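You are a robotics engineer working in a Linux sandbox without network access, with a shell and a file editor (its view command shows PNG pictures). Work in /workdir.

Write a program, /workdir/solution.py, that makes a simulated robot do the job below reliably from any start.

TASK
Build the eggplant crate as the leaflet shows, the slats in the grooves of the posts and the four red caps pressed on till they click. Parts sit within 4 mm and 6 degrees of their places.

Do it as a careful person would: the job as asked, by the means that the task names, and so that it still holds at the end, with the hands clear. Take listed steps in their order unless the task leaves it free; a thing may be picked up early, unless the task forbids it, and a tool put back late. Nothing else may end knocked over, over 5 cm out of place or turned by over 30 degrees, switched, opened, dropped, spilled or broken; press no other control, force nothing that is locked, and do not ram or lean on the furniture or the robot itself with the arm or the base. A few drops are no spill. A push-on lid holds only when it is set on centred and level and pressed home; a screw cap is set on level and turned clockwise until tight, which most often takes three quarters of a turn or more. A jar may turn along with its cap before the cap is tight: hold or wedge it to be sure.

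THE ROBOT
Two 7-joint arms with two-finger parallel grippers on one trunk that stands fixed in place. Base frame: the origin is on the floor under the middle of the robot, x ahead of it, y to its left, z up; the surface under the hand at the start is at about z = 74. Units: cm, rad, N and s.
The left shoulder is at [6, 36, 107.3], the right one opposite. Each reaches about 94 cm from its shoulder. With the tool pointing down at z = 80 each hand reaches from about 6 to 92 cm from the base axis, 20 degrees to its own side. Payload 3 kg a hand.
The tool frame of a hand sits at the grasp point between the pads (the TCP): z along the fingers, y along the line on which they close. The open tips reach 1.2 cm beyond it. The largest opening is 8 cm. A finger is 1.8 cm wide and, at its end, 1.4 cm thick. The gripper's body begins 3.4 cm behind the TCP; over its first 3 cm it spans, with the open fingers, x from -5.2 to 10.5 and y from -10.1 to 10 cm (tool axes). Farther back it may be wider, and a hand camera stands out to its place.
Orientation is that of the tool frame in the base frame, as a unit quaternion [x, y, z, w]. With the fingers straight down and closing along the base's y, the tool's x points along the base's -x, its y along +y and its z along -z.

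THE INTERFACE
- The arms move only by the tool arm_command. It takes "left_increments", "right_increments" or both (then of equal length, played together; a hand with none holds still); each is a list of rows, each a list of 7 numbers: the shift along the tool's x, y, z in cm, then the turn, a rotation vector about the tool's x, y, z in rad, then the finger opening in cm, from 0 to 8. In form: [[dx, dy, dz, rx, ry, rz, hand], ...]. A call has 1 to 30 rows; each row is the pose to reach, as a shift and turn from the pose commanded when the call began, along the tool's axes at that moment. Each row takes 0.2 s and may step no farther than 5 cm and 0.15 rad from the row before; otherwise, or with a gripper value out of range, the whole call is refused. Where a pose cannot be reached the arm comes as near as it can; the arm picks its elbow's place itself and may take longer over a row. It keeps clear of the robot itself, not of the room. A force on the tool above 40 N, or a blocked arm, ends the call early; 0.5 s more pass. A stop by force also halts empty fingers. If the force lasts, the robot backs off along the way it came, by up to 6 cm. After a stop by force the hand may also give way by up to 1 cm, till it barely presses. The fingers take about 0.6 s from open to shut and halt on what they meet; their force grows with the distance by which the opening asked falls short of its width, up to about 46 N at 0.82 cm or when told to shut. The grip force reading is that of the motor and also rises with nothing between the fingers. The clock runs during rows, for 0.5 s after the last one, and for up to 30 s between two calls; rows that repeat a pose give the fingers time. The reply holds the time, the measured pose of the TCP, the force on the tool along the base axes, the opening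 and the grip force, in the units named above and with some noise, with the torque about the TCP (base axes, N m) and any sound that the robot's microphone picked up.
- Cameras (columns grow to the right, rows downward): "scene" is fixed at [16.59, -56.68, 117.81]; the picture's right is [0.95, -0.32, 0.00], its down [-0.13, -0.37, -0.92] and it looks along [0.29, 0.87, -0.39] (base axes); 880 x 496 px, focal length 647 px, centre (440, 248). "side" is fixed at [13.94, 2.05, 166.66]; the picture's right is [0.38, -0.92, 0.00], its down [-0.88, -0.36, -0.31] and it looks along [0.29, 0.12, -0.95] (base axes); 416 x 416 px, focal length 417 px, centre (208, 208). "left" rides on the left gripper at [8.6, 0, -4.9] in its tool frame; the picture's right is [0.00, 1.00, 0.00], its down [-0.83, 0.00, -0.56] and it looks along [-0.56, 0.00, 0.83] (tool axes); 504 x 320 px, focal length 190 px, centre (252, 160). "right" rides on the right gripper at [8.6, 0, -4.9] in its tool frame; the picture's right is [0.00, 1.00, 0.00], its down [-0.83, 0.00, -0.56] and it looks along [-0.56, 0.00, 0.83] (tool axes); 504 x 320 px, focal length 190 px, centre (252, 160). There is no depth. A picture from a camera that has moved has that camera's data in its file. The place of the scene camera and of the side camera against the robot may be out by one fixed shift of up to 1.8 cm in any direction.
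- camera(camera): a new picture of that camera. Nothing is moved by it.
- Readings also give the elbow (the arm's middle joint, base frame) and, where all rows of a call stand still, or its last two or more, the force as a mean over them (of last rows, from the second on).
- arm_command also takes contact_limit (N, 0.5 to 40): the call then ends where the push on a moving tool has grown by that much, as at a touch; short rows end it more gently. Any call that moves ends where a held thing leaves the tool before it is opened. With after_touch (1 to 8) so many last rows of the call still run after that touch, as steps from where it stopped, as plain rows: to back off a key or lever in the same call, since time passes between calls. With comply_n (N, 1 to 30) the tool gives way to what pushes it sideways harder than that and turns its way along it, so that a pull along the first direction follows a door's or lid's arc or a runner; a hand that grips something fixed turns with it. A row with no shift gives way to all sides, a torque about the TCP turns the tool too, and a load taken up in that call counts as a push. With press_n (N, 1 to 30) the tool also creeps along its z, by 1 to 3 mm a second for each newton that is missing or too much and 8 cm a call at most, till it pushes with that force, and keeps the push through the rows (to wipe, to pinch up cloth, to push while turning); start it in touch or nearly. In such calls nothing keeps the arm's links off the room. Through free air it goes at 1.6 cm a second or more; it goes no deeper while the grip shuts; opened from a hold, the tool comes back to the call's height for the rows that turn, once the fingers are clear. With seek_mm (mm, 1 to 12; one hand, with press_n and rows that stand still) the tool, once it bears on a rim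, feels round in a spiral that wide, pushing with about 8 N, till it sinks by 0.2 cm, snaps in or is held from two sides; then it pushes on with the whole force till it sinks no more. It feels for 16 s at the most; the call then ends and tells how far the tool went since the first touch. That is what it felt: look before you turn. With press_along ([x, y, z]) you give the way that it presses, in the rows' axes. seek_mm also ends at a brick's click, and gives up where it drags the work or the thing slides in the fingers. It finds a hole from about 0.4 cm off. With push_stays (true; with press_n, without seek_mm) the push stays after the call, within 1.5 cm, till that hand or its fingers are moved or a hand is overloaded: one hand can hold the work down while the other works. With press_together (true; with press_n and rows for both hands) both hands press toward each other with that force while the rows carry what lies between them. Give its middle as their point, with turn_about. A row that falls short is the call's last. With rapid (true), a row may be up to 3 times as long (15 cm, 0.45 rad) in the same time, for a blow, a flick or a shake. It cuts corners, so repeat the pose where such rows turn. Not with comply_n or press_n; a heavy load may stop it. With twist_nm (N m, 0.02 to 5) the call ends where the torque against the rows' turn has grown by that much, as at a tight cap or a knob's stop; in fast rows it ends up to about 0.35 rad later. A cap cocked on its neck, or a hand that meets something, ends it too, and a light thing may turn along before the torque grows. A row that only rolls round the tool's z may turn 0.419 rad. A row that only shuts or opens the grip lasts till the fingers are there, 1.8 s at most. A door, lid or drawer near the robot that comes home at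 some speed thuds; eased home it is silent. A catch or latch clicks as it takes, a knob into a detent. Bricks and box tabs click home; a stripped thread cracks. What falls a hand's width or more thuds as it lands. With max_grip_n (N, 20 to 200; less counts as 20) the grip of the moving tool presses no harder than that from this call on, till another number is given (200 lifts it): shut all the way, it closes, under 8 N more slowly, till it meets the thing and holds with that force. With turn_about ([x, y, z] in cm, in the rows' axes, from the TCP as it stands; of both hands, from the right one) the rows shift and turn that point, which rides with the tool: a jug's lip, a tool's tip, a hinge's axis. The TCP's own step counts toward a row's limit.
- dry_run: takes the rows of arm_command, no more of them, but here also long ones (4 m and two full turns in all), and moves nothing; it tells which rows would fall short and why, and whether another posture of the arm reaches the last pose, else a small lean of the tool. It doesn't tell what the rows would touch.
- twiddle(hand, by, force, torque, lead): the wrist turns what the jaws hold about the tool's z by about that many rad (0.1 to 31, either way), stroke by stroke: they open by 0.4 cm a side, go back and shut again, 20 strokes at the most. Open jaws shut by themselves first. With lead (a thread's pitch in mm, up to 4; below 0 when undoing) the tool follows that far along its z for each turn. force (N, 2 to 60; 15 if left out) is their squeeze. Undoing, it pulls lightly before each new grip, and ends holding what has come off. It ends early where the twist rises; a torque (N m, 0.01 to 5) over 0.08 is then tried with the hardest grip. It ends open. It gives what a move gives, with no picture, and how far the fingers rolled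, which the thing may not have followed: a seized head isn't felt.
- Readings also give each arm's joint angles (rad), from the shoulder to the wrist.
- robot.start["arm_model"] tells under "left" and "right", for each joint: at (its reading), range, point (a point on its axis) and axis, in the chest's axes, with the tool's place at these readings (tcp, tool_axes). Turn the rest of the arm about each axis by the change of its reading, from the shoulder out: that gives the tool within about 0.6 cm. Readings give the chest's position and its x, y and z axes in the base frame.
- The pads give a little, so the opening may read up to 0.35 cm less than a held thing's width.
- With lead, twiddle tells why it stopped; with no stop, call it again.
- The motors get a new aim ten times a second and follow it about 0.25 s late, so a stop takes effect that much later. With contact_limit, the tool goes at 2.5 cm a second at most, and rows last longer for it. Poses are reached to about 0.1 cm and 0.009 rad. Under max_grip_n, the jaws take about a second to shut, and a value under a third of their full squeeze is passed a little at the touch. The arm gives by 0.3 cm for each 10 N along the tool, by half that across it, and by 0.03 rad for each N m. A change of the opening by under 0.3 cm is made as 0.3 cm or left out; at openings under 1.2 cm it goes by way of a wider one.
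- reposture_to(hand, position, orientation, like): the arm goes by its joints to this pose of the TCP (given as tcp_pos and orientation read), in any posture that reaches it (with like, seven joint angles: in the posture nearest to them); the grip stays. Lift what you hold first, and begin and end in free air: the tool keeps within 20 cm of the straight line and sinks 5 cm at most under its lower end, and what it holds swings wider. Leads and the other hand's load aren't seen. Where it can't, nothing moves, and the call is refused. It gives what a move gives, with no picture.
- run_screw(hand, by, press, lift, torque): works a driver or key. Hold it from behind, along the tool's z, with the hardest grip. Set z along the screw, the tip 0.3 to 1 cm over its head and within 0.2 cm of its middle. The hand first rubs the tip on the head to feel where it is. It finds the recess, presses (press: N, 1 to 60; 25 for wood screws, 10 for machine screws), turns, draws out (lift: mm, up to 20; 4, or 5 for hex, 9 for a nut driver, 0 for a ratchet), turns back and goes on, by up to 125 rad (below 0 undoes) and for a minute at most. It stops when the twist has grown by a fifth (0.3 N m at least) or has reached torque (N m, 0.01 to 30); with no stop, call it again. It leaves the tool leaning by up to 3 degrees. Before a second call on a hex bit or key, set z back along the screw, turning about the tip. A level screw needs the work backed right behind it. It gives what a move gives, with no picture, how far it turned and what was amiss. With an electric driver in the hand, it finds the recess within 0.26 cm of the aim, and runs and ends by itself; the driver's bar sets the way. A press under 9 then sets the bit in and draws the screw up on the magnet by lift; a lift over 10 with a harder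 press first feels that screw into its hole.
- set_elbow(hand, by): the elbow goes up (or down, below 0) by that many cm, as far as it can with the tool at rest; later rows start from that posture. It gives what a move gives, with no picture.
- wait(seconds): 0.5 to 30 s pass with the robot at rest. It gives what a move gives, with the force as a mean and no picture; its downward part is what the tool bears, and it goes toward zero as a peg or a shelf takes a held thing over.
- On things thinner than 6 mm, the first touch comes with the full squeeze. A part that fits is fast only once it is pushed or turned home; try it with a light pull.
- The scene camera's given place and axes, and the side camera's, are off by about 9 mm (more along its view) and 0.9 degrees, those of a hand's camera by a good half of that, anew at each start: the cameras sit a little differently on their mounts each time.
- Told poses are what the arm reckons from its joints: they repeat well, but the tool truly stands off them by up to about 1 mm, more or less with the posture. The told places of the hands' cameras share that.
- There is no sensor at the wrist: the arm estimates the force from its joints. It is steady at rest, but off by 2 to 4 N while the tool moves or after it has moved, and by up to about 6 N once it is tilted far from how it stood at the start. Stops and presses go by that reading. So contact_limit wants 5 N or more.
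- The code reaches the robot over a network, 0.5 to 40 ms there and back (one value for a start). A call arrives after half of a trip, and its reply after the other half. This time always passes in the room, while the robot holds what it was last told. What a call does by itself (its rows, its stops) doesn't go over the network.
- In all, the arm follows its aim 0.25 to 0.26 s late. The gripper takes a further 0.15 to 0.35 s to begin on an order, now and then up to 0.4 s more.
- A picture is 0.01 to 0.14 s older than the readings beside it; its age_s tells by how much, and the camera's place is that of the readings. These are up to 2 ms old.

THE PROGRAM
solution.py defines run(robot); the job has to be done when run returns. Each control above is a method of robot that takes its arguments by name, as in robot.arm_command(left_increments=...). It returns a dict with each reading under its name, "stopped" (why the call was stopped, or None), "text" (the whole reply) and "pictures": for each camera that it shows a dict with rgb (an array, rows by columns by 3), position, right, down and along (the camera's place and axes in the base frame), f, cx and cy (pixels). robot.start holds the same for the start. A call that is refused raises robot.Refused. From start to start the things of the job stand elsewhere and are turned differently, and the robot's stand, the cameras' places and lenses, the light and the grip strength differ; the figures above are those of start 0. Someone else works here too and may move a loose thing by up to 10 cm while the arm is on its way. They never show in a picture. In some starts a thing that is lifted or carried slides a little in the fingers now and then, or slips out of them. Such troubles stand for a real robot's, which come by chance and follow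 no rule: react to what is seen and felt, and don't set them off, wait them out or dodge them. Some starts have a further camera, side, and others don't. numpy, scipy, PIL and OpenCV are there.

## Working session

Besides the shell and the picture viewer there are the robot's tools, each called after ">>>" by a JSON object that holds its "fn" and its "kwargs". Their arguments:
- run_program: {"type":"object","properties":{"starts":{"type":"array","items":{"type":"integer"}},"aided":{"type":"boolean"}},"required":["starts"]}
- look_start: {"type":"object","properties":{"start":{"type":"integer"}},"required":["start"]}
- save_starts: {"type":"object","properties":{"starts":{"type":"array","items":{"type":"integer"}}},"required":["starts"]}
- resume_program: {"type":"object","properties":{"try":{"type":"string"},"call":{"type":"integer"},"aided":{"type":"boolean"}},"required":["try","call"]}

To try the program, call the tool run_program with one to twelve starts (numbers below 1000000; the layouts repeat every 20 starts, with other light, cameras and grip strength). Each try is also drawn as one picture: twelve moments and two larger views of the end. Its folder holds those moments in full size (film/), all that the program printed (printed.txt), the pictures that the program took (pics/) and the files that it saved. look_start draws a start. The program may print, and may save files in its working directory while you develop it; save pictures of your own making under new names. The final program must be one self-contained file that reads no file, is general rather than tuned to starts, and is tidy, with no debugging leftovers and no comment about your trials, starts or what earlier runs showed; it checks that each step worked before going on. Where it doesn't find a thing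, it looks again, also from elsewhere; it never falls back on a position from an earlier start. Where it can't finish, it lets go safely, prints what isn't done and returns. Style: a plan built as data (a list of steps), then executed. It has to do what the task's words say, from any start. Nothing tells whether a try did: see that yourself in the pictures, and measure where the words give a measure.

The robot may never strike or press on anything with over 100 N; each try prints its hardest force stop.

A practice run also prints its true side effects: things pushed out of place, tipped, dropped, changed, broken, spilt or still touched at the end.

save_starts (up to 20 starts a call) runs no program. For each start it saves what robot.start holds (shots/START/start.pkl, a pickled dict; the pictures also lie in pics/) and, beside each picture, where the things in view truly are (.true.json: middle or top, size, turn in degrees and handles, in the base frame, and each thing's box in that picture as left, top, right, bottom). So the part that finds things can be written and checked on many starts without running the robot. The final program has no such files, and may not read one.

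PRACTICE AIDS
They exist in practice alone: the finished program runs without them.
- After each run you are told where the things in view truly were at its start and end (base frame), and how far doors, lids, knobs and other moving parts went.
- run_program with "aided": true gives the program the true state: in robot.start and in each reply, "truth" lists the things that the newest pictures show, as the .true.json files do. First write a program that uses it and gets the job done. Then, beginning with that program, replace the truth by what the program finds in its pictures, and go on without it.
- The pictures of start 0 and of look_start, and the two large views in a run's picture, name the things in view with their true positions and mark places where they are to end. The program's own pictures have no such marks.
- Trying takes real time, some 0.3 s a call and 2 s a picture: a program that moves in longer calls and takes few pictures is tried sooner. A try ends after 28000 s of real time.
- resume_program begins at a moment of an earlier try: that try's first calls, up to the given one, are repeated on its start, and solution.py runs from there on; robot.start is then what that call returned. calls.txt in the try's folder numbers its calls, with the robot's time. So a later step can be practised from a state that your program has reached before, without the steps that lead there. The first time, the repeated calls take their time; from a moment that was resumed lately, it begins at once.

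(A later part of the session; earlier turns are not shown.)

```bash
cd /workdir; ls; wc -l parts/*.py hooks.py; cat parts/a_geometry.py parts/b_kit.py
```

```text
base_exp.py
build.py
core.py
dev.py
ed.py
fix3.pkl
hooks.py
lg.sh
log.txt
mksnap.py
mont.py
old_job.py
parts
pics
replay.py
runs
shots
sm.sh
smoke.py
solution.py
src
start0
t1.py
t10.py
t11.py
t12.py
t13.py
t14.py
t15.py
t16.py
t17.py
t2.py
t3.py
t4.py
t5.py
t6.py
t7.py
t8.py
t9.py
v
  151 parts/a_geometry.py
  107 parts/b_kit.py
  299 parts/c_vision.py
  203 parts/d_arm.py
   98 parts/e_plan.py
  398 parts/f_job.py
   99 hooks.py
 1355 total
"""Builds the eggplant crate: floor, posts, two rings of slats, divider, caps.

Lengths are in cm, angles in degrees unless a name says otherwise. A pose is a 4 x 4 matrix.
"""
import itertools
from functools import lru_cache

import cv2
import numpy as np
from scipy.ndimage import gaussian_filter1d
from scipy.spatial import ConvexHull, cKDTree
from scipy.spatial.transform import Rotation


# ------------------------------------------------------------------ geometry

UP = np.array([0.0, 0.0, 1.0])
DOWN = np.diag([-1.0, 1.0, -1.0])
SIGNS = (-1, 1)


def unit(v):
    return v / (np.linalg.norm(v, axis=-1, keepdims=True) + 1e-12)


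def frame(axes=np.eye(3), origin=(0, 0, 0)):
    T = np.eye(4)
    T[:3, :3], T[:3, 3] = axes, origin
    return T


def shift(x=0.0, y=0.0, z=0.0):
    return frame(origin=(x, y, z))


def turn(axis, degrees):
    return frame(Rotation.from_euler(axis, degrees, degrees=True).as_matrix())


def upright(x, y, z, yaw=0.0):
    return shift(x, y, z) @ turn('z', yaw)


def inv(T):
    return np.linalg.inv(T)


def apply(T, points):
    return np.asarray(points, float) @ T[:3, :3].T + T[:3, 3]


def twist(v):
    return frame(Rotation.from_rotvec(v[3:]).as_matrix(), v[:3])


def untwist(T):
    return np.r_[T[:3, 3], Rotation.from_matrix(T[:3, :3]).as_rotvec()]


def yaw_of(T):
    return np.degrees(np.arctan2(T[1, 0], T[0, 0]))


def lean_of(T):
    return np.degrees(np.arccos(np.clip(T[2, 2], -1, 1)))


def wrap(degrees):
    return (degrees + 180) % 360 - 180


def apart(A, B):
    """How far two poses lie from each other: (cm, degrees)."""
    d = untwist(inv(A) @ B)
    return np.linalg.norm(d[:3]), np.degrees(np.linalg.norm(d[3:]))


def loft(*levels):
    """The corners of a convex piece given by rectangles (z, x0, x1, y0, y1)."""
    return np.array([(x, y, z) for z, x0, x1, y0, y1 in levels for x in (x0, x1) for y in (y0, y1)], float)


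def box(x0, x1, y0, y1, z0, z1):
    return loft((z0, x0, x1, y0, y1), (z1, x0, x1, y0, y1))


def hull_planes(piece):
    planes = ConvexHull(piece).equations
    return planes[np.unique(planes.round(5) + 0.0, axis=0, return_index=True)[1]]


class Shape:
    """A union of convex pieces, with points along its outer edges."""

    def __init__(self, pieces, spacing=0.25):
        self.pieces = [np.asarray(piece, float) for piece in pieces]
        self.faces = [hull_planes(piece) for piece in self.pieces]
        self.planes = np.vstack(self.faces)
        self.first = np.cumsum([0] + [len(planes) for planes in self.faces[:-1]])
        self.corners = np.vstack(self.pieces)
        self.middle = (self.corners.min(0) + self.corners.max(0)) / 2
        self.radius = np.linalg.norm(self.corners - self.middle, axis=1).max()
        rows = np.vstack([self._sample(number, *edge, spacing) for number, edge in enumerate(self._edges())])
        self.points, self.tangents, self.face_a, self.face_b = (rows[:, k:k + 3] for k in (0, 3, 6, 9))
        self.step, self.from_end, self.edge = rows[:, 12], rows[:, 13], rows[:, 14].astype(int)

    def _edges(self):
        for piece, planes in zip(self.pieces, self.faces):
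            on = abs(piece @ planes[:, :3].T + planes[:, 3]) < 1e-4
            for a, b in itertools.combinations(range(len(planes)), 2):
                ends = piece[on[:, a] & on[:, b]]
                if len(ends) >= 2:
                    along = ends @ np.cross(planes[a, :3], planes[b, :3])
                    yield ends[along.argmin()], ends[along.argmax()], planes[a, :3], planes[b, :3]

    def _sample(self, number, start, end, a, b, spacing):
        length, tangent = np.linalg.norm(end - start), unit(end - start)
        count = int(round(length / spacing))
        along = (np.arange(count) + 0.5) * length / max(count, 1)
        points = start + np.outer(along, tangent)
        free = ~self.holds(points + 0.02 * (np.cross(a, tangent) + a)) & ~self.holds(points + 0.02 * (np.cross(tangent, b) + b))
        same = np.tile(np.r_[tangent, a, b, length / max(count, 1)], (count, 1))
        return np.c_[points, same, np.minimum(along, length - along), np.full(count, number)][free]

    def holds(self, points):
        depth = points @ self.planes[:, :3].T + self.planes[:, 3]
        return (np.maximum.reduceat(depth, self.first, axis=1) < 0).any(1)

    def hides(self, eye, points, grown=-0.002):
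        """Which of the points this shape covers when seen from eye, all in the shape's frame."""
        rays, to_middle = unit(points - eye), self.middle - eye
        near = to_middle @ to_middle - (rays @ to_middle) ** 2 < (self.radius + 0.3) ** 2
        hidden = np.zeros(len(points), bool)
        if near.any():
            rate = (points[near] - eye) @ self.planes[:, :3].T
            t = -(self.planes[:, :3] @ eye + self.planes[:, 3] - grown) / np.where(rate == 0, 1e-12, rate)
            enter = np.maximum.reduceat(np.where(rate < 0, t, 0), self.first, axis=1)
            leave = np.minimum.reduceat(np.where(rate >= 0, t, 1), self.first, axis=1)
            hidden[near] = (np.maximum(enter, 0) < np.minimum(leave, 1)).any(1)
        return hidden


class Thing:
    """A shape at a pose in the base frame."""

    def __init__(self, kind, pose, shape=None):
        self.kind, self.pose, self.shape = kind, pose, shape or SHAPES[kind]

    @property
    def middle(self):
        return apply(self.pose, self.shape.middle)


# ------------------------------------------------------------------ the kit and the hand

TABLE = 74.0
DECK = 1.8                              # top of the crate's floor
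CORNER = (9.5, 6.2)                     # the sockets, from the floor's middle
POST_HEIGHT, TENON, SLAT_HEIGHT, DIVIDER_HEIGHT, CAP_HEIGHT, CAP_DEPTH = 9.7, 1.5, 4.4, 8.2, 1.55, 0.8
LONG, SHORT = 17.8, 11.2
RACK_BED, RACK_PITCH = 0.8, 3.4


def floor_shape(socket=0.73):
    x, y = CORNER
    pieces = [box(-8.1, 8.1, -2.2, 2.2, 0, DECK)]
    for a in SIGNS:
        pieces += [box(a * 8.1, a * 10.9, socket - y, y - socket, 0, DECK), box(-8.1, 8.1, a * 3.0, a * 7.4, 0, DECK),
                   box(a * 0.5, a * 1.23, -4.95, 4.95, DECK, 3.2)]
        for b in SIGNS:
            beside = b * (y - socket), b * (y + socket), 0, DECK
            pieces += [box(a * 8.1, a * 10.9, b * (y + socket), b * 7.6, 0, DECK),
                       box(a * 8.1, a * (x - socket), *beside), box(a * (x + socket), a * 10.9, *beside)]
    return Shape(pieces)


def post_shape(groove=0.4, tenon=0.665, bevel=0.12):
    """Origin in the middle of the shoulder; the grooves face +x and +y."""
    def lip(x0, x1, y0, y1):
        return loft((0, x0, x1, y0, y1), (POST_HEIGHT - 0.28, x0, x1, y0, y1),
                    (POST_HEIGHT, x0 + bevel, x1 - bevel, y0 + bevel, y1 - bevel))
    tip = tenon - bevel
    return Shape([box(-1.2, 0.5, -1.2, 0.5, 0, POST_HEIGHT),
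                  lip(0.38, 1.2, -1.2, -groove), lip(-1.2, -groove, 0.38, 1.2), lip(groove, 1.2, groove, 1.2),
                  loft((0, -tenon, tenon, -tenon, tenon), (0.3 - TENON, -tenon, tenon, -tenon, tenon), (-TENON, -tip, tip, -tip, tip))])


def board(x0, x1, height, bevel=0.08):
    whole, slim = (x0, x1, -0.35, 0.35), (x0 + bevel, x1 - bevel, bevel - 0.35, 0.35 - bevel)
    return loft((0, *slim), (0.3, *whole), (height - 0.3, *whole), (height, *slim))


def slat_shape(length):
    """Origin in the middle of the foot, x along the slat."""
    end = length / 2
    return Shape([box(1.6 - end, end - 1.6, -0.35, 0.35, 0.5, SLAT_HEIGHT - 0.5),
                  board(-end, 1.6 - end, SLAT_HEIGHT), board(end - 1.6, end, SLAT_HEIGHT)])


def rack_slots(count):
    return [RACK_PITCH * ((count - 1) / 2 - k) for k in range(count)]


def rack_shape(length, count):
    end, side = length / 2, RACK_PITCH * count / 2 - 0.1
    cuts = [side] + [y + d for y in rack_slots(count) for d in (0.5, -0.5)] + [-side]
    return Shape([box(-end - 0.35, end + 0.35, -side, side, 0, 0.62)] +
                 [box(a * (end - 1.3), a * (end - 0.3), y0, y1, 0.62, 2.07) for a in SIGNS for y0, y1 in zip(cuts[::2], cuts[1::2])])


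SHAPES = {
    'floor': floor_shape(),
    'post': post_shape(),
    'long slat': slat_shape(LONG),
    'short slat': slat_shape(SHORT),
    'divider': Shape([board(-5.67, 5.67, DIVIDER_HEIGHT, 0.06)]),
    'cap': Shape([box(-1.53, 1.53, -1.53, 1.53, 0, CAP_HEIGHT)], 0.15),
    'post rack': Shape([box(-2.3, 2.3, -10.8, 10.8, 0, 1.95), box(-8.05, -2.3, -10.8, 10.8, 0, 0.4)]),
    'long rack': rack_shape(LONG, 4),
    'short rack': rack_shape(SHORT, 5),
    'leaflet': Shape([apply(shift(z=0.55) @ turn('y', 30), box(0, 0.15, -20.9, 20.9, 0, 30.3))], 0.5),
}

# What each rack holds when it is full, and where.
RACKS = {
    'long rack': [('long slat', shift(0, y, RACK_BED)) for y in rack_slots(4)],
    'short rack': [(kind, shift(0, y, RACK_BED)) for kind, y in zip(['short slat'] * 4 + ['divider'], rack_slots(5))],
    'post rack': [('post', shift(0, y, 1.95)) for y in (8.1, 2.7, -2.7, -8.1)],
}

# The hand camera on its mount, in the tool frame.
MOUNT = frame(np.array([(0, 1, 0), (-0.8268, 0, -0.5625), (-0.5625, 0, 0.8268)]).T, (8.6, 0, -4.9))

HAND_BODY = [
    loft((-3.4, -1.7, 1.7, -9.4, 9.4), (-4.5, -2.0, 2.0, -10.3, 10.1), (-9.0, -3.2, 3.2, -10.3, 10.2), (-12.5, -3.2, 3.2, -9.5, 10.2)),
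    box(-5.25, -2.0, -1.7, 1.7, -8.2, -4.5),                                            # box on its back
    np.array([(x, y, z) for x, z in ((9.25, -4.8), (11.1, -7.2), (9.2, -8.6), (7.4, -6.1)) for y in (-1.25, 1.25)]),    # camera
    np.array([(x, y, z) for x, z in ((2.5, -9.0), (8.0, -6.7), (8.4, -7.7), (2.9, -10.0)) for y in (-0.5, 0.5)]),       # its stalk
    box(-6.0, 5.0, -9.3, 5.0, -16.0, -10.7), box(-6.0, 6.0, -6.0, 6.0, -27.0, -16.0),   # wrist
]


def finger_pieces(opening):
    half = opening / 2
    return [piece * (1, side, 1) for side in SIGNS for piece in (
        box(-0.9, 0.9, half, half + 1.4, -0.7, 1.2),
        loft((-0.6, -0.95, 0.95, half + 0.5, half + 1.45), (-2.3, -1.05, 1.05, half + 0.3, half + 2.55),
             (-3.5, -1.05, 1.05, half + 0.3, half + 2.55)))]


@lru_cache(maxsize=None)
def finger_shape(opening):
    return Shape(finger_pieces(opening), 1.0)


@lru_cache(maxsize=None)
def hand_shape(opening):
    return Shape(HAND_BODY + finger_pieces(opening), 3.0)
```

```bash
cd /workdir; cat parts/d_arm.py parts/e_plan.py
```

```text
# ------------------------------------------------------------------ room to move

def skin(pieces, spacing):
    """Points all over the surface of convex pieces."""
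    points = []
    for piece in pieces:
        for a, b, c in piece[ConvexHull(piece).simplices]:
            n = int(np.linalg.norm([b - a, c - a, c - b], axis=1).max() / spacing * 1.5) + 1
            u, v = np.array([(i, j) for i in range(n + 1) for j in range(n + 1 - i)]).T / n
            points.append(a + np.outer(u, b - a) + np.outer(v, c - a))
    points = np.vstack(points)
    return np.vstack([*pieces, points[np.unique(np.round(points / spacing), axis=0, return_index=True)[1]]])


BODY_SKIN = np.vstack([skin(HAND_BODY[:4], 0.5), skin(HAND_BODY[4:], 1.2)])


@lru_cache(maxsize=None)
def hand_skin(opening):
    return np.vstack([BODY_SKIN, skin(finger_pieces(opening), 0.3)])


class Relief:
    """The heights of the table and of what stands on it, and the wall beside it."""
    CELL, ORIGIN, SIZE = 0.125, np.array([5.0, -55.0]), (880, 1080)

    def __init__(self, things, wall):
        self.wall, self.widened = wall, {}
        self.heights = np.full(self.SIZE, TABLE, np.float32)
        for thing in things:
            for piece, planes in zip(thing.shape.pieces, thing.shape.faces):
                self.add(apply(thing.pose, piece), planes @ inv(thing.pose))

    def cells(self, points):
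        return np.clip(np.round((points[:, :2] - self.ORIGIN) / self.CELL).astype(int), 0, np.subtract(self.SIZE, 1))

    def add(self, corners, planes):
        cells = self.cells(corners)
        low, high = cells.min(0), cells.max(0) + 1
        inside = np.zeros(high - low, np.uint8)
        cv2.fillConvexPoly(inside, cv2.convexHull((cells - low)[:, ::-1].astype(np.int32)), 1)
        x, y = (self.ORIGIN[k] + self.CELL * np.arange(low[k], high[k]) for k in (0, 1))
        top = np.full(inside.shape, corners[:, 2].max())
        for a, b, c, d in planes[planes[:, 2] > 0.45]:
            top = np.minimum(top, -(d + a * x[:, None] + b * y) / c)
        patch = self.heights[low[0]:high[0], low[1]:high[1]]
        np.maximum(patch, top * inside, out=patch, casting='unsafe')

    def rise(self, points, margin):
        """How far the points must rise to be over everything within the margin beside them; below 0 if they are."""
        if margin not in self.widened:
            size = 2 * int(round(margin / self.CELL)) + 1
            self.widened[margin] = cv2.dilate(self.heights, cv2.getStructuringElement(cv2.MORPH_ELLIPSE, (size, size)))
        return (self.widened[margin][tuple(self.cells(points).T)] - points[:, 2]).max()

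    def wall_gap(self, points):
        return (self.wall[2] - points[:, :2] @ self.wall[:2]).min()


# ------------------------------------------------------------------ the arms

class Trouble(Exception):
    """A step did not go as planned."""


def tool_pose(x, y, z, yaw=0.0, pitch=0.0, roll=0.0):
    """Fingers down; at yaw 0 they close along y, with the camera toward the robot. Pitch raises the camera's side."""
    return frame(Rotation.from_euler('ZYX', (yaw, pitch, roll), degrees=True).as_matrix() @ DOWN, (x, y, z))


def raised(T, by):
    return shift(z=by) @ T


class Arm:
    UPPER_ARM, FOREARM, WRIST_DROP, WRIST_OFFSET = 32.66, 39.28, 20.7, 8.8

    def __init__(self, robot, side):
        self.robot, self.side, self.sign = robot, side, 1 if side == 'left' else -1
        self.shoulder = np.add(robot.start['chest position'], robot.start['arm_model'][side]['point'][0])
        self.roll_range = robot.start['arm_model'][side]['range'][6]
        self.lens, self.load, self.hold, self.other = Lens(), None, np.eye(4), None
        self.read(robot.start)
        self.aim, self.opening, self.heard = self.pose, min(self.width, 8.0), ''

    def read(self, reply):
        self.reply, self.width = reply, reply[self.side + '_grip_width']
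        self.elbow = np.array(reply[self.side + '_elbow'])
        self.pose = frame(Rotation.from_quat(reply[self.side + '_orientation']).as_matrix(), reply[self.side + '_tcp_pos'])
        self.carry()

    def carry(self):
        if self.load:
            self.load.pose = self.pose @ self.hold

    def look(self):
        other_hand = Thing('hand', self.other.pose, hand_shape(round(self.other.width, 1)))
        view = View(self.robot.camera(camera=self.side)['pictures'][self.side], self.lens, self.width, other_hand)
        self.pose = view.tool
        self.carry()
        return view

    def ease(self, T):
        """How well the arm gets to this pose with its elbow up: 1 with ease, 0 at its limit."""
        z = T[:3, 2]
        hub = T[:3, 3] - self.WRIST_DROP * z - self.shoulder
        forearm = hub * (1, 1, 0)
        for _ in range(3):
            outward = unit(forearm - (forearm @ z) * z)
            wrist = hub - self.WRIST_OFFSET * outward
            reach, way = np.linalg.norm(wrist), unit(wrist)
            dip = np.arccos(np.clip((reach ** 2 + self.FOREARM ** 2 - self.UPPER_ARM ** 2) / (2 * reach * self.FOREARM), -1, 1)) + 0.21
            forearm = way * np.cos(dip) - unit(UP - way[2] * way) * np.sin(dip)
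        middle, half = np.mean(self.roll_range), np.ptp(self.roll_range) / 2
        roll = self.sign * np.arctan2(-outward @ T[:3, 1], -outward @ T[:3, 0])
        off_middle = abs((roll - middle + np.pi) % (2 * np.pi) - np.pi)
        return min((reach - 22.0) / 4, (70.5 - reach) / 4, (np.arccos(forearm @ z) - 0.15) / 0.3, (half - 0.2 - off_middle) / 0.5, 1.0)

    def coordinates(self, T):
        """Position, yaw, pitch and roll, with the yaw counted the way that the wrist can turn."""
        yaw, pitch, roll = Rotation.from_matrix(T[:3, :3] @ DOWN).as_euler('ZYX', degrees=True)
        x, y, _ = T[:3, 3] - self.shoulder
        middle = np.degrees(np.arctan2(y, x) + self.sign * np.mean(self.roll_range))
        return np.r_[T[:3, 3], middle + wrap(yaw - middle), pitch, roll]

    def line(self, start, goal, step=4.0):
        a, b = self.coordinates(start), self.coordinates(goal)
        count = int(np.ceil(max(np.linalg.norm((b - a)[:3]) / step, abs(b - a)[3:].sum() / 8, 1)))
        return [tool_pose(*c) for c in np.linspace(a, b, count + 1)[1:]]

    def move(self, poses, opening=None, **options):
        """Goes through the poses. False if the arm stopped short."""
        self.opening, self.heard = self.opening if opening is None else opening, ''
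        poses = list(poses) + [poses[-1]] * 2
        while poses:
            count = 20 if len(poses) > 22 else 22
            batch, poses = poses[:count], poses[count:]
            rows = [[*map(float, untwist(inv(self.aim) @ T)), float(self.opening)] for T in batch]
            self.read(self.robot.arm_command(**{self.side + '_increments': rows}, **options))
            self.heard += ' '.join(line for line in self.reply['text'].splitlines() if line.startswith('heard'))
            distance, angle = apart(batch[-1], self.pose)
            short = self.reply['stopped'] or 'out of reach' in self.reply['text']
            self.aim = self.pose if short or distance > 0.3 or angle > 1.0 else batch[-1]
            if self.load and ('left the tool' in self.reply['text'] or self.width < 0.3):
                lost, self.load = self.load, None
                raise Trouble(f'the {lost.kind} slipped out of the fingers')
            if short:
                return False
        return True

    def go(self, goal, step=4.0, **options):
        return self.move(self.line(self.aim, goal, step), **options)

    def true_to(self, goal):
        """The pose to ask for so that the tool, lagging as it does now, ends at the goal."""
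        return goal @ inv(self.pose) @ self.aim

    def grip(self, opening):
        self.move([self.aim] * 3, opening)

    def outline(self, opening):
        """Points on the hand and on its load, in the tool frame."""
        if self.load:
            return np.vstack([hand_skin(round(self.width, 1)), apply(self.hold, self.load.shape.points)])
        return hand_skin(round(max(opening, self.width), 1))

    def gap_to_other(self, poses, opening):
        """How near this hand comes to the other hand, or to its forearm, at these poses."""
        other, points = self.other, self.outline(opening)[::7]
        points = np.vstack([apply(T, points) for T in poses])
        hand = cKDTree(apply(other.pose, other.outline(other.width)[::3])).query(points, distance_upper_bound=6)[0]
        forearm = cKDTree(np.linspace(apply(other.pose, (0, 0, -self.WRIST_DROP)), other.elbow, 20)).query(points)[0]
        return min(hand.min(), forearm.min() - 9)

    def route(self, goal, relief, opening, cruise=TABLE):
        """Poses that lead to the goal over everything: straight, or else turning in the middle of the table."""
        points = self.outline(opening)
        gap = min(1.0, *(relief.wall_gap(apply(T, points)) - 0.1 for T in (self.aim, goal)))
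        middle = [frame(T[:3, :3], (48, 20 * self.sign, T[2, 3])) for T in (self.aim, goal)]
        for stops in ([self.aim, goal], [self.aim, *middle, goal]):
            floors = [TABLE]
            for a, b in zip(stops, stops[1:]):
                rises = [(T[2, 3], relief.rise(apply(T, points), 1.5) + 1.5) for T in [a] + self.line(a, b, 1.5)]
                floors.append(max([cruise] + [z + rise for z, rise in rises if rise > 0]))
            floors.append(TABLE)
            high = [raised(T, max(floors[k] - T[2, 3], floors[k + 1] - T[2, 3], 0)) for k, T in enumerate(stops)]
            corners, poses = [self.aim, *high, goal], []
            for a, b in zip(corners, corners[1:]):
                if not np.allclose(a, b, atol=1e-3):
                    poses += self.line(a, b) + [b]
            least = min(0, self.ease(self.aim) - 0.05)
            if all(self.ease(T) > least and relief.wall_gap(apply(T, points)) > gap for T in poses):
                return poses or [goal]
        return None

    def travel(self, goal, relief, opening=None, cruise=TABLE):
        poses = self.route(goal, relief, self.opening if opening is None else opening, cruise)
        if poses is None:
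            raise Trouble(f'the {self.side} hand has no free way')
        if not self.move(poses, opening):
            raise Trouble(f'the {self.side} hand stopped on its way: {self.reply["stopped"]}')


# ------------------------------------------------------------------ grips

class Grip:
    """A way to take a thing. tool: the tool's pose in its frame; nudge: how the shutting fingers turn it first."""

    def __init__(self, tool, nudge, width, opening, cost):
        self.tool, self.approach, self.width, self.opening, self.cost = tool, nudge @ tool, width, opening, cost


def grips_from_above(width, opening, top, bite, along=(0,), across=(0,), yaws=(0, 180), pitches=range(-30, 31, 5), nudges=()):
    """Grips whose tips go as far as bite under the top. A nudge is (axis, degrees, extra opening)."""
    grips = []
    for x, y, yaw, pitch, (axis, angle, extra) in itertools.product(along, across, yaws, pitches, [('x', 0, 0), *nudges]):
        tips = 1.2 * np.cos(np.radians(pitch)) + 0.9 * abs(np.sin(np.radians(pitch)))
        cost = 0.25 * np.hypot(x, y) + 0.04 * abs(pitch - 5) + 4 * extra
        grips.append(Grip(tool_pose(x, y, top - bite + tips, yaw, pitch), turn(axis, angle), width, opening + extra, cost))
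    return sorted(grips, key=lambda grip: grip.cost)


QUARTERS = (0, 90, 180, 270)
LEANS = [('x', 5, 0.3), ('x', -5, 0.3)]
SKEWS = [('z', 15, 0.5), ('z', -15, 0.5), ('z', 30, 1.0), ('z', -30, 1.0)]

GRIPS = {
    'post': grips_from_above(2.4, 4.0, POST_HEIGHT, 2.6, yaws=QUARTERS),
    'long slat': grips_from_above(0.7, 1.9, SLAT_HEIGHT - 0.5, 1.8, (0, -2, 2, -4, 4, -6, 6), nudges=LEANS),
    'short slat': grips_from_above(0.7, 1.9, SLAT_HEIGHT - 0.5, 1.8, (0, -1, 1, -2, 2, -2.5, 2.5, -3, 3), nudges=LEANS),
    'divider': grips_from_above(0.7, 2.4, DIVIDER_HEIGHT, 2.0, (0, -2, 2)),
    'cap': grips_from_above(3.1, 4.6, CAP_HEIGHT, 1.3, yaws=QUARTERS, nudges=SKEWS),
    'long rack': grips_from_above(1.0, 3.0, 2.07, 1.0, (-8.1, 8.1), (0, -3.4, 3.4), (90, 270), range(-20, 21, 10)),
    'short rack': grips_from_above(1.0, 3.0, 2.07, 1.0, (-4.8, 4.8), (-1.7, 1.7, -5.1, 5.1), (90, 270), range(-20, 21, 10)),
}

# The turns about the upright that leave a part looking the same.
ALIKE = {'post': (0,), 'long slat': (0, 180), 'short slat': (0, 180), 'divider': (0, 180), 'cap': QUARTERS}


def tightness(relief, points):
    """0 with room all round the points, more as it gets tight, infinite without room."""
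    gap = relief.wall_gap(points)
    for cost, margin in ((0, 0.875), (1, 0.5), (3, 0.25)):
        if gap > margin and relief.rise(points, margin) < -0.2:
            return cost
    return np.inf


def strain(arm, pose, *heights):
    """What speaks against the arm's going to the pose and to these heights over it."""
    ease = min(arm.ease(raised(pose, height)) for height in (0, *heights))
    return 3 * (1 - ease) if ease > 0.1 else np.inf


# ------------------------------------------------------------------ the plan

class Seat:
    """The place of a part on the crate's floor. entry: how far over it the part first meets the crate."""

    def __init__(self, name, kind, pose, entry, posts=(), may_fall=0.0):
        self.name, self.kind, self.pose, self.entry, self.posts, self.may_fall = name, kind, pose, entry, posts, may_fall

    def release(self, relief, tool, opening):
        """What speaks against letting go with the tool at this pose, and how much higher it must stay for want of room."""
        best = (np.inf, 0.0)
        for height in np.arange(0, self.may_fall + 0.01, 0.4):
            if 2 * height < best[0]:
                best = min(best, (tightness(relief, apply(raised(tool, height), hand_skin(opening))) + 2 * height, height))
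        return best


def post_seat(a, b):
    yaw = {(-1, -1): 0, (1, -1): 90, (1, 1): 180, (-1, 1): -90}[a, b]
    return Seat(('post', a, b), 'post', upright(a * CORNER[0], b * CORNER[1], DECK, yaw), TENON)


def slat_seat(length, side, ring):
    long, z = length == 'long', ring * SLAT_HEIGHT
    pose = upright(0, side * CORNER[1], DECK + z) if long else upright(side * CORNER[0], 0, DECK + z, 90)
    posts = [('post', end, side) if long else ('post', side, end) for end in SIGNS]
    return Seat((length + ' slat', side, ring), length + ' slat', pose, POST_HEIGHT - z, posts, 4.0 if ring == 0 else 0.0)


def cap_seat(a, b):
    return Seat(('cap', a, b), 'cap', shift(a * CORNER[0], b * CORNER[1], DECK + POST_HEIGHT - CAP_DEPTH), CAP_DEPTH, [('post', a, b)])


CORNERS = list(itertools.product(SIGNS, SIGNS))

PLAN = [
    ('survey',),
    *(('fit_part', post_seat(*corner)) for corner in CORNERS),
    *(('fit_part', slat_seat(length, side, ring)) for ring in (0, 1) for length in ('long', 'short') for side in SIGNS),
    ('fit_part', Seat(('divider',), 'divider', upright(0, 0, DECK, 90), POST_HEIGHT)),
    ('restore_racks',),
    *(('fit_part', cap_seat(*corner)) for corner in CORNERS),
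    ('clear_hands',),
]
```

```bash
cd /workdir; cat parts/f_job.py
```

```text
# ------------------------------------------------------------------ the job

IN_RACK = (0.2, 0.2, 0.02, 0.02, 0.01, 0.05)
IN_SOCKET = (0.06, 0.06, 0.01, 0.005, 0.005, 0.04)
IN_HAND = (0.5, 0.05, 0.5, 0.005, 0.1, 0.01)
LYING = (1.0, 1.0, 0.3, 0.15, 0.15, 0.5)
FREE = (0.3, 0.3, 0.3, 0.05, 0.05, 0.05)

PARKED = tool_pose(36, -44, 106, 50, -20)
HIGH_UP = [tool_pose(44, 18, 110, 0, 20), tool_pose(60, 18, 110, 0, 15)]


class Job:
    def __init__(self, robot):
        self.left, self.right = Arm(robot, 'left'), Arm(robot, 'right')
        self.left.other, self.right.other = self.right, self.left
        self.fixtures = {}          # floor, racks and leaflet by kind
        self.parts = []
        self.base = {}              # part -> the floor or rack that it stands in
        self.seated = {}            # seat's name -> part
        self.homes = {}             # rack -> where it stood before the hand slid it
        self.wall = np.array([0, 1.0, 52.0])

    # ---- what is where

    def things(self, without=()):
        return [thing for thing in [*self.fixtures.values(), *self.parts] if thing not in without]

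    def relief(self, *without):
        return Relief(self.things((*without, self.left.load, self.right.load)), self.wall)

    def with_contents(self, thing):
        return [thing] + [part for part in self.parts if self.base.get(part) is thing]

    def seat_pose(self, seat):
        """Where the seat is now: slats and caps go by the posts as these truly stand."""
        pose = self.fixtures['floor'].pose @ seat.pose
        posts = [self.seated[name].pose for name in seat.posts if name in self.seated]
        if len(posts) == 1 and seat.kind == 'cap':
            return posts[0] @ shift(z=POST_HEIGHT - CAP_DEPTH)
        if len(posts) == 2:
            a, b = (apply(inv(pose) @ post, (0, 0, POST_HEIGHT)) for post in posts)
            return pose @ upright(*(a + b)[:2] / 2, 0, np.degrees(np.arctan((b - a)[1] / (b - a)[0])))
        return pose

    def view_of(self, arm, point, distance, yaw, pitch):
        """A picture of the point from about this far and this way round, or None if the hand can't get there."""
        relief, axes = self.relief(), tool_pose(0, 0, 0, yaw, pitch)
        goal = shift(*(point - apply(axes @ MOUNT, (0, 0, distance)))) @ axes
        hand, inward = arm.outline(8), unit(np.array([50, 20 * arm.sign]) - goal[:2, 3])
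        for way in range(0, 15, 2):
            pose = shift(*way * inward) @ goal
            pose = raised(pose, max(relief.rise(apply(pose, hand), 2.5) + 2.5, 0))
            if arm.ease(pose) > 0.2 and relief.wall_gap(apply(pose, hand)) > 2.5 and arm.route(pose, relief, 8):
                arm.travel(pose, relief, 8)
                return arm.look()
        return None

    def views_of(self, arm, point, distance, angles):
        return [view for view in [self.view_of(arm, point, distance, yaw, pitch) for yaw, pitch in angles] if view]

    def watch(self):
        """Brings the right hand's camera to where it sees the left hand's load from the side."""
        arm, relief, load = self.right, self.relief(), self.left.load
        options = []
        for yaw, distance in itertools.product(range(0, 111, 10), (22, 25, 28, 31, 35)):
            axes = tool_pose(0, 0, 0, yaw, -35)
            pose = shift(*(load.middle - 1.5 * UP - apply(axes @ MOUNT, (0, 0, distance)))) @ axes
            options.append((distance / (abs(axes[:3, 0] @ self.left.pose[:3, 1]) + 0.3) + 0.05 * abs(yaw - 70), pose))
        for _, pose in sorted(options, key=lambda option: option[0]):
            if arm.ease(pose) > 0.2 and relief.rise(apply(pose, arm.outline(8)), 1.5) < -2 and arm.gap_to_other([pose], 8) > 3:
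                poses = arm.route(pose, relief, 8, 100)
                if poses and arm.gap_to_other(poses, 8) > 2.5:
                    arm.move(poses, 8)
                    return

    def withdraw(self):
        if apart(self.right.pose, PARKED)[0] > 2:
            self.right.travel(PARKED, self.relief(), 8, 100)

    def survey(self):
        self.right.go(PARKED)
        views = []
        for pose in HIGH_UP:
            self.left.go(pose, opening=8)
            views.append(self.left.look())
        self.find_fixtures(views)
        floor = self.fixtures['floor']
        views += self.views_of(self.left, floor.pose[:3, 3], 22, ((0, 0), (70, 25), (-90, 0), (-180, 25), (-135, 0), (-45, 30)))
        for kind in RACKS:
            views += self.views_of(self.left, self.fixtures[kind].pose[:3, 3], 24, [(-20, 15)])
        fit(views, [Group([floor], STANDING)], self.things(), (6, 5, 4, 3, 2, 2), self.left.lens, 20)
        for kind in RACKS:
            rack = self.fixtures[kind]
            self.best_of(views, self.with_contents(rack), [rack.pose], STANDING, (4, 4, 3, 2), 12)
        fit(views, [Group([self.fixtures['leaflet']], (2, 2, 0.05, 0.001, 0.02, 0.1))], self.things(), (8, 6, 4, 3))
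        for part in self.parts:
            self.refine(views, part)
        self.wall = Overhead(views).wall(self.fixtures['long rack'].pose[1, 3] + 5)
        self.find_caps(views)
        self.calibrate_right()

    def calibrate_right(self):
        rack = self.fixtures['short rack']
        self.left.travel(tool_pose(42, 34, 104), self.relief())
        views = self.views_of(self.right, rack.pose[:3, 3], 24, ((0, 0), (130, 20), (70, -20)))
        groups = [Group(self.with_contents(self.fixtures[kind]), RIGID) for kind in ('short rack', 'floor')]
        fit(views, groups, self.things(), (6, 5, 4, 3, 2, 2), self.right.lens, 14)
        self.withdraw()

    def find_fixtures(self, views):
        overhead = Overhead(views)
        free = np.ones(overhead.grid.shape[:2], bool)
        for kind, look in LOOKS.items():
            allowed = free
            if kind == 'leaflet':
                way = overhead.grid - self.fixtures['floor'].pose[:2, 3]
                allowed = (way[..., 0] > 5) & (way[..., 0] < 35) & (abs(way[..., 1]) < 25)
            _, pose = overhead.search(look, allowed, 1)[0]
            self.fixtures[kind] = Thing(kind, pose)
            free = free & (np.linalg.norm(overhead.grid - pose[:2, 3], axis=2) > 10)
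            for held, place in RACKS.get(kind, []):
                self.parts.append(Thing(held, pose @ place))
                self.base[self.parts[-1]] = self.fixtures[kind]
        self.wall = overhead.wall(self.fixtures['long rack'].pose[1, 3] + 5)

    def best_of(self, views, things, poses, play, reaches=(3, 2), far=0, pivot=np.eye(4)):
        """Fits things as one body, starting with the first at each of the poses; keeps the fit that the views bear out best."""
        group, tried = Group(things, play, things[0].pose @ pivot), []
        for pose in poses:
            group.move_to(pose @ pivot)
            group.origin = group.pivot
            fit(views, [group], self.things(), reaches, far=far)
            tried.append((support(views, things, self.things(), creases=True)[0], group.pivot))
        share, pose = max(tried, key=lambda result: result[0])
        group.move_to(pose)
        return share

    def refine(self, views, part):
        """Measures a part in its rack; a post may face any of four ways."""
        turns = QUARTERS if part.kind == 'post' else (0,)
        return self.best_of(views, [part], [part.pose @ turn('z', angle) for angle in turns], IN_RACK)

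    def find_caps(self, views):
        leaflet = self.fixtures['leaflet']
        for view in views:
            count, _, stats, centres = cv2.connectedComponentsWithStats((colours(view)['red'] > 0.5).astype(np.uint8))
            for area, centre in zip(stats[1:, cv2.CC_STAT_AREA], centres[1:]):
                spot = view.on_level(centre, TABLE + 1.2)
                size = area * (apply(inv(view.pose), spot)[2] / view.focal) ** 2
                caps = [part for part in self.parts if part.kind == 'cap']
                if not 4 < size < 30 or view.covered(spot[None], [leaflet])[0] or any(np.linalg.norm(cap.middle - spot) < 2.6 for cap in caps):
                    continue
                cap = Thing('cap', np.eye(4))
                if self.best_of(views, [cap], [upright(*spot[:2], TABLE + 0.1, yaw) for yaw in (0, 30, 60)], LYING, (8, 6, 4, 3, 2)) > 0.5:
                    if lean_of(cap.pose) < 4:
                        under = self.relief().rise(np.array([[*cap.pose[:2, 3], 0]]), 0)
                        self.best_of(views, [cap], [upright(*cap.pose[:2, 3], under, yaw_of(cap.pose))], STANDING)
                    self.parts.append(cap)

    def track(self, views, fixture):
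        things = self.with_contents(fixture)
        fit(views, [Group(things, STANDING)], self.things(), (4, 3, 2), far=8)
        if support(views, things, self.things())[0] < 0.5:
            raise Trouble(f'the {fixture.kind} is not where it was')

    # ---- taking and setting parts

    def choose(self, parts, seat):
        """The best way to take one of the parts and bring it to the seat: (cost, part, grip, turn of the part on the seat)."""
        arm, best = self.left, (np.inf, None, None, None)
        for part in parts:
            relief = self.relief(part)
            for grip in GRIPS[part.kind]:
                if grip.cost >= best[0]:
                    break
                take = part.pose @ grip.approach
                cost = grip.cost + tightness(relief, apply(take, hand_skin(grip.opening)))
                if cost >= best[0] or part.shape.holds(apply(raised(grip.tool, -0.4), BODY_SKIN)).any():
                    continue
                cost += strain(arm, take, 7, 14)
                for angle in ALIKE[part.kind]:
                    put = self.seat_pose(seat) @ turn('z', angle) @ grip.tool
                    total = cost + strain(arm, put, seat.entry + 2) + abs(arm.coordinates(put)[3] - arm.coordinates(take)[3]) / 180
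                    if total < best[0]:
                        total += seat.release(relief, put, grip.width + 1.2)[0]
                    if total < best[0]:
                        best = total, part, grip, turn('z', angle)
        return best

    def grasp(self, thing, grip):
        """Looks at the thing from just over it and shuts the fingers on it. Gives its pose in the tool frame."""
        arm = self.left
        self.withdraw()
        arm.travel(raised(thing.pose @ grip.approach, 5), self.relief(), grip.opening)
        views = [arm.look()]
        if thing.kind in RACKS:
            self.track(views, thing)
        elif thing in self.base:
            self.track(views, self.base[thing])
            self.refine(views, thing)
        else:
            fit(views, [Group([thing], (1, 1, 0.02, 0.005, 0.005, 0.2))], self.things(), (4, 4, 3, 2), far=12)
        if support(views, [thing], self.things())[0] < 0.5:
            raise Trouble(f'the {thing.kind} is not where it was')
        goal = arm.true_to(thing.pose @ grip.approach)
        above = raised(goal, 3)
        if not arm.move(arm.line(arm.aim, above, 1.0) + [above] + arm.line(above, goal, 0.5), contact_limit=8):
            raise Trouble(f'the fingers met something beside the {thing.kind}')
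        error = untwist(inv(arm.pose) @ thing.pose @ grip.approach)
        arm.grip(0)
        if abs(arm.width - grip.width) > 0.35:
            raise Trouble(f'the fingers missed the {thing.kind}')
        return twist(error * (1, 0, 1, 0, 1, 0)) @ inv(grip.tool)

    def take(self, part, grip):
        arm = self.left
        arm.hold = self.grasp(part, grip)
        arm.load = part
        self.base.pop(part, None)
        arm.go(raised(arm.aim, 2.5), 0.6)

    def let_go(self):
        arm = self.left
        arm.load = None
        arm.grip(round(arm.width, 1) + 1.2)
        arm.go(raised(arm.aim, 6), 1.5)

    def measure_load(self, own, side):
        """Measures how the load sits in the fingers, from the hand's own view and from the side."""
        arm = self.left
        part, pivot = arm.load, inv(arm.hold)
        if self.best_of([own, side], [part], [part.pose], IN_HAND, (3, 2), 0, pivot) < 0.8:
            slides = [own.tool @ turn('y', angle) @ arm.hold for angle in range(-24, 25, 8)]
            first = part.pose
            self.best_of([side], [part], slides, IN_HAND, (3, 3, 2), 12, pivot)
            self.best_of([own, side], [part], [first, part.pose], IN_HAND, (3, 2), 0, pivot)
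        arm.hold = inv(own.tool) @ part.pose

    def set_in(self, seat, twirl):
        """Lowers the load into its seat. False if it stuck on the way."""
        arm, floor = self.left, self.fixtures['floor']

        def put():
            return self.seat_pose(seat) @ twirl @ inv(arm.hold)

        arm.travel(raised(put(), seat.entry + 1.2), self.relief())
        if apart(self.right.pose, PARKED)[0] < 2:
            self.watch()
        own, side = arm.look(), self.right.look()
        self.track([own], floor)
        fit([side], [Group(self.with_contents(floor), RIGID)], self.things(), (3, 2), self.right.lens)
        fit([own, side], [Group([self.seated[name]], IN_SOCKET) for name in seat.posts], self.things(), (2, 2))
        self.measure_load(own, side)
        _, height = seat.release(self.relief(), put(), round(arm.width, 1) + 1.2)
        arm.go(arm.true_to(raised(put(), seat.entry + 0.3)), 0.5)
        goal = arm.true_to(raised(put(), height))
        over, within = raised(goal, seat.entry - height + 0.25), raised(goal, seat.entry - height - 0.6)
        arm.move(arm.line(arm.aim, over) + arm.line(over, within, 0.15) + arm.line(within, goal, 0.5), contact_limit=7)
        if arm.pose[2, 3] - goal[2, 3] < (0.55 if seat.kind == 'cap' else 0.4):
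            return True
        arm.go(raised(over, 1), 0.5)
        return False

    def press_home(self):
        """Presses the held cap down till it clicks."""
        arm = self.left
        heard = arm.heard
        if not heard:
            arm.move([arm.aim] * 10, press_n=30, press_along=list(map(float, -arm.aim[2, :3])))
            heard = arm.heard
        return bool(heard)

    # ---- making room

    def slide(self, thing, goal):
        """Slides a rack over the table, or the divider along its slot. False if the hand has no room for that."""
        arm, options = self.left, []
        here, there = self.relief(*[thing][thing.kind in RACKS:]), self.relief(*self.with_contents(thing))
        for grip in GRIPS[thing.kind]:
            costs = [tightness(relief, apply(pose, hand_skin(grip.opening))) + strain(arm, pose, 10)
                     for pose, relief in ((thing.pose @ grip.tool, here), (goal @ grip.tool, there))]
            options.append((grip.cost + sum(costs), grip))
        cost, grip = min(options, key=lambda option: option[0])
        if cost == np.inf:
            return False
        step = inv(thing.pose) @ goal
        hold = self.grasp(thing, grip)
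        arm.go(arm.true_to(thing.pose @ step @ inv(hold)), 0.4, contact_limit=15)
        Group(self.with_contents(thing), RIGID).move_to(arm.pose @ hold)
        self.let_go()
        views = [arm.look()]
        self.track(views, self.base.get(thing, thing))
        return True

    def shift_divider(self, parts, seat):
        """Slides the divider half out of its slot, for it stands in the hand's way to the short slats."""
        rack, options = self.fixtures['short rack'], []
        for divider in self.with_contents(rack):
            place = inv(rack.pose) @ divider.pose
            if divider.kind == 'divider' and abs(place[0, 3]) < 2:
                start, relief = divider.pose, self.relief(rack, divider)
                for x in (-4.6, 4.6):
                    divider.pose = rack.pose @ shift(x - place[0, 3]) @ place
                    if relief.rise(apply(divider.pose, divider.shape.points), 0.5) < 0:
                        options.append((self.choose(parts, seat)[0], divider, divider.pose))
                divider.pose = start
        return any(self.slide(divider, goal) for cost, divider, goal in sorted(options, key=lambda option: option[0]) if cost < np.inf)

    def shift_rack(self, rack):
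        """Slides the rack a little, to where the hand has room to take what is in it."""
        arm, (_, *parts) = self.left, self.with_contents(rack)
        relief, foot, options = self.relief(rack, *parts), rack.shape.points + 0.2 * UP, []
        for x, y, yaw in itertools.product(range(-6, 7, 2), range(-7, 8), (0, -10, 10, -20, 20)):
            way = [shift(k * x, k * y) @ rack.pose @ turn('z', k * yaw) for k in (0.5, 1)]
            if all(relief.rise(apply(T, foot), 0.5) < 0 < relief.wall_gap(apply(T, foot)) - 0.5 for T in way):
                options.append((np.hypot(x, y) + 0.12 * abs(yaw), way[-1]))
        options.sort(key=lambda option: option[0])

        def within_reach(part, goal):
            tools = (goal @ inv(rack.pose) @ part.pose @ grip.tool for grip in GRIPS[part.kind] if grip.cost < 0.6)
            return any(tightness(relief, apply(tool, hand_skin(1.9))) == 0 and arm.ease(tool) > 0.1 for tool in tools)

        for enough in (all, any):
            for _, goal in options[1:]:
                if enough(within_reach(part, goal) for part in parts) and self.slide(rack, goal):
                    self.homes.setdefault(rack, options[0][1])
                    return True
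        return False

    # ---- the steps

    def fit_part(self, seat):
        arm, floor = self.left, self.fixtures['floor']
        parts = [part for part in self.parts if part.kind == seat.kind and part not in self.seated.values()]
        cost, part, grip, twirl = self.choose(parts, seat)
        if cost > 7 and seat.kind == 'short slat' and self.shift_divider(parts, seat):
            cost, part, grip, twirl = self.choose(parts, seat)
        if cost > 7 and seat.kind.endswith('slat') and self.shift_rack(self.base[parts[0]]):
            cost, part, grip, twirl = self.choose(parts, seat)
        if part is None:
            raise Trouble(f'no {seat.kind} can be taken')
        self.take(part, grip)
        if not any(self.set_in(seat, twirl) for _ in range(3)):
            raise Trouble(f'the {seat.kind} does not go in')
        if part.kind == 'cap' and not self.press_home():
            raise Trouble('the cap did not click')
        self.let_go()
        part.pose = self.seat_pose(seat) @ twirl
        views = [arm.look(), self.right.look()]
        self.track(views, floor)
        self.best_of(views, [part], [part.pose], FREE, (3, 2))
        self.base[part], self.seated[seat.name] = floor, part
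        self.best_of(views, [part], [self.seat_pose(seat) @ twirl], IN_SOCKET, (3, 2))

    def restore_racks(self):
        for rack, home in self.homes.items():
            distance, angle = apart(rack.pose, home)
            if distance > 2.5 or angle > 15:
                self.slide(rack, home)

    def take_stock(self):
        arm = self.left
        arm.go(raised(arm.aim, max(100 - arm.aim[2, 3], 0)), 1.5)
        self.withdraw()
        views = []
        for pose in HIGH_UP:
            arm.travel(pose, self.relief(), 8)
            views.append(arm.look())
        for part in self.parts:
            if part not in self.base and part.kind != 'cap':
                rack = next(self.fixtures[name] for name, held in RACKS.items() if part.kind in dict(held))
                views += self.views_of(arm, part.middle * (1, 1, 0) + TABLE * UP, 26, ((0, 10), (-90, 10), (-170, 20), (70, 20)))
                places = [rack.pose @ place for _, place in RACKS[rack.kind]]
                places = [place for place in places if all(apart(place, other.pose)[0] > 1.5 for other in self.with_contents(rack)[1:])]
                turns = QUARTERS if part.kind == 'post' else (0,)
                if self.best_of(views, [part], [place @ turn('z', angle) for place in places for angle in turns], IN_RACK, (4, 3, 2)) < 0.6:
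                    raise Trouble(f'the {part.kind} is lost')
                self.base[part] = rack

    def clear_hands(self):
        self.withdraw()
        self.left.travel(tool_pose(42, 25, 106), self.relief(), 8)


def run(robot):
    job = Job(robot)
    for name, *arguments in PLAN:
        for attempt in range(3):
            try:
                getattr(job, name)(*arguments)
                break
            except Trouble:
                if attempt == 2 or job.left.load:
                    raise
                job.take_stock()
```

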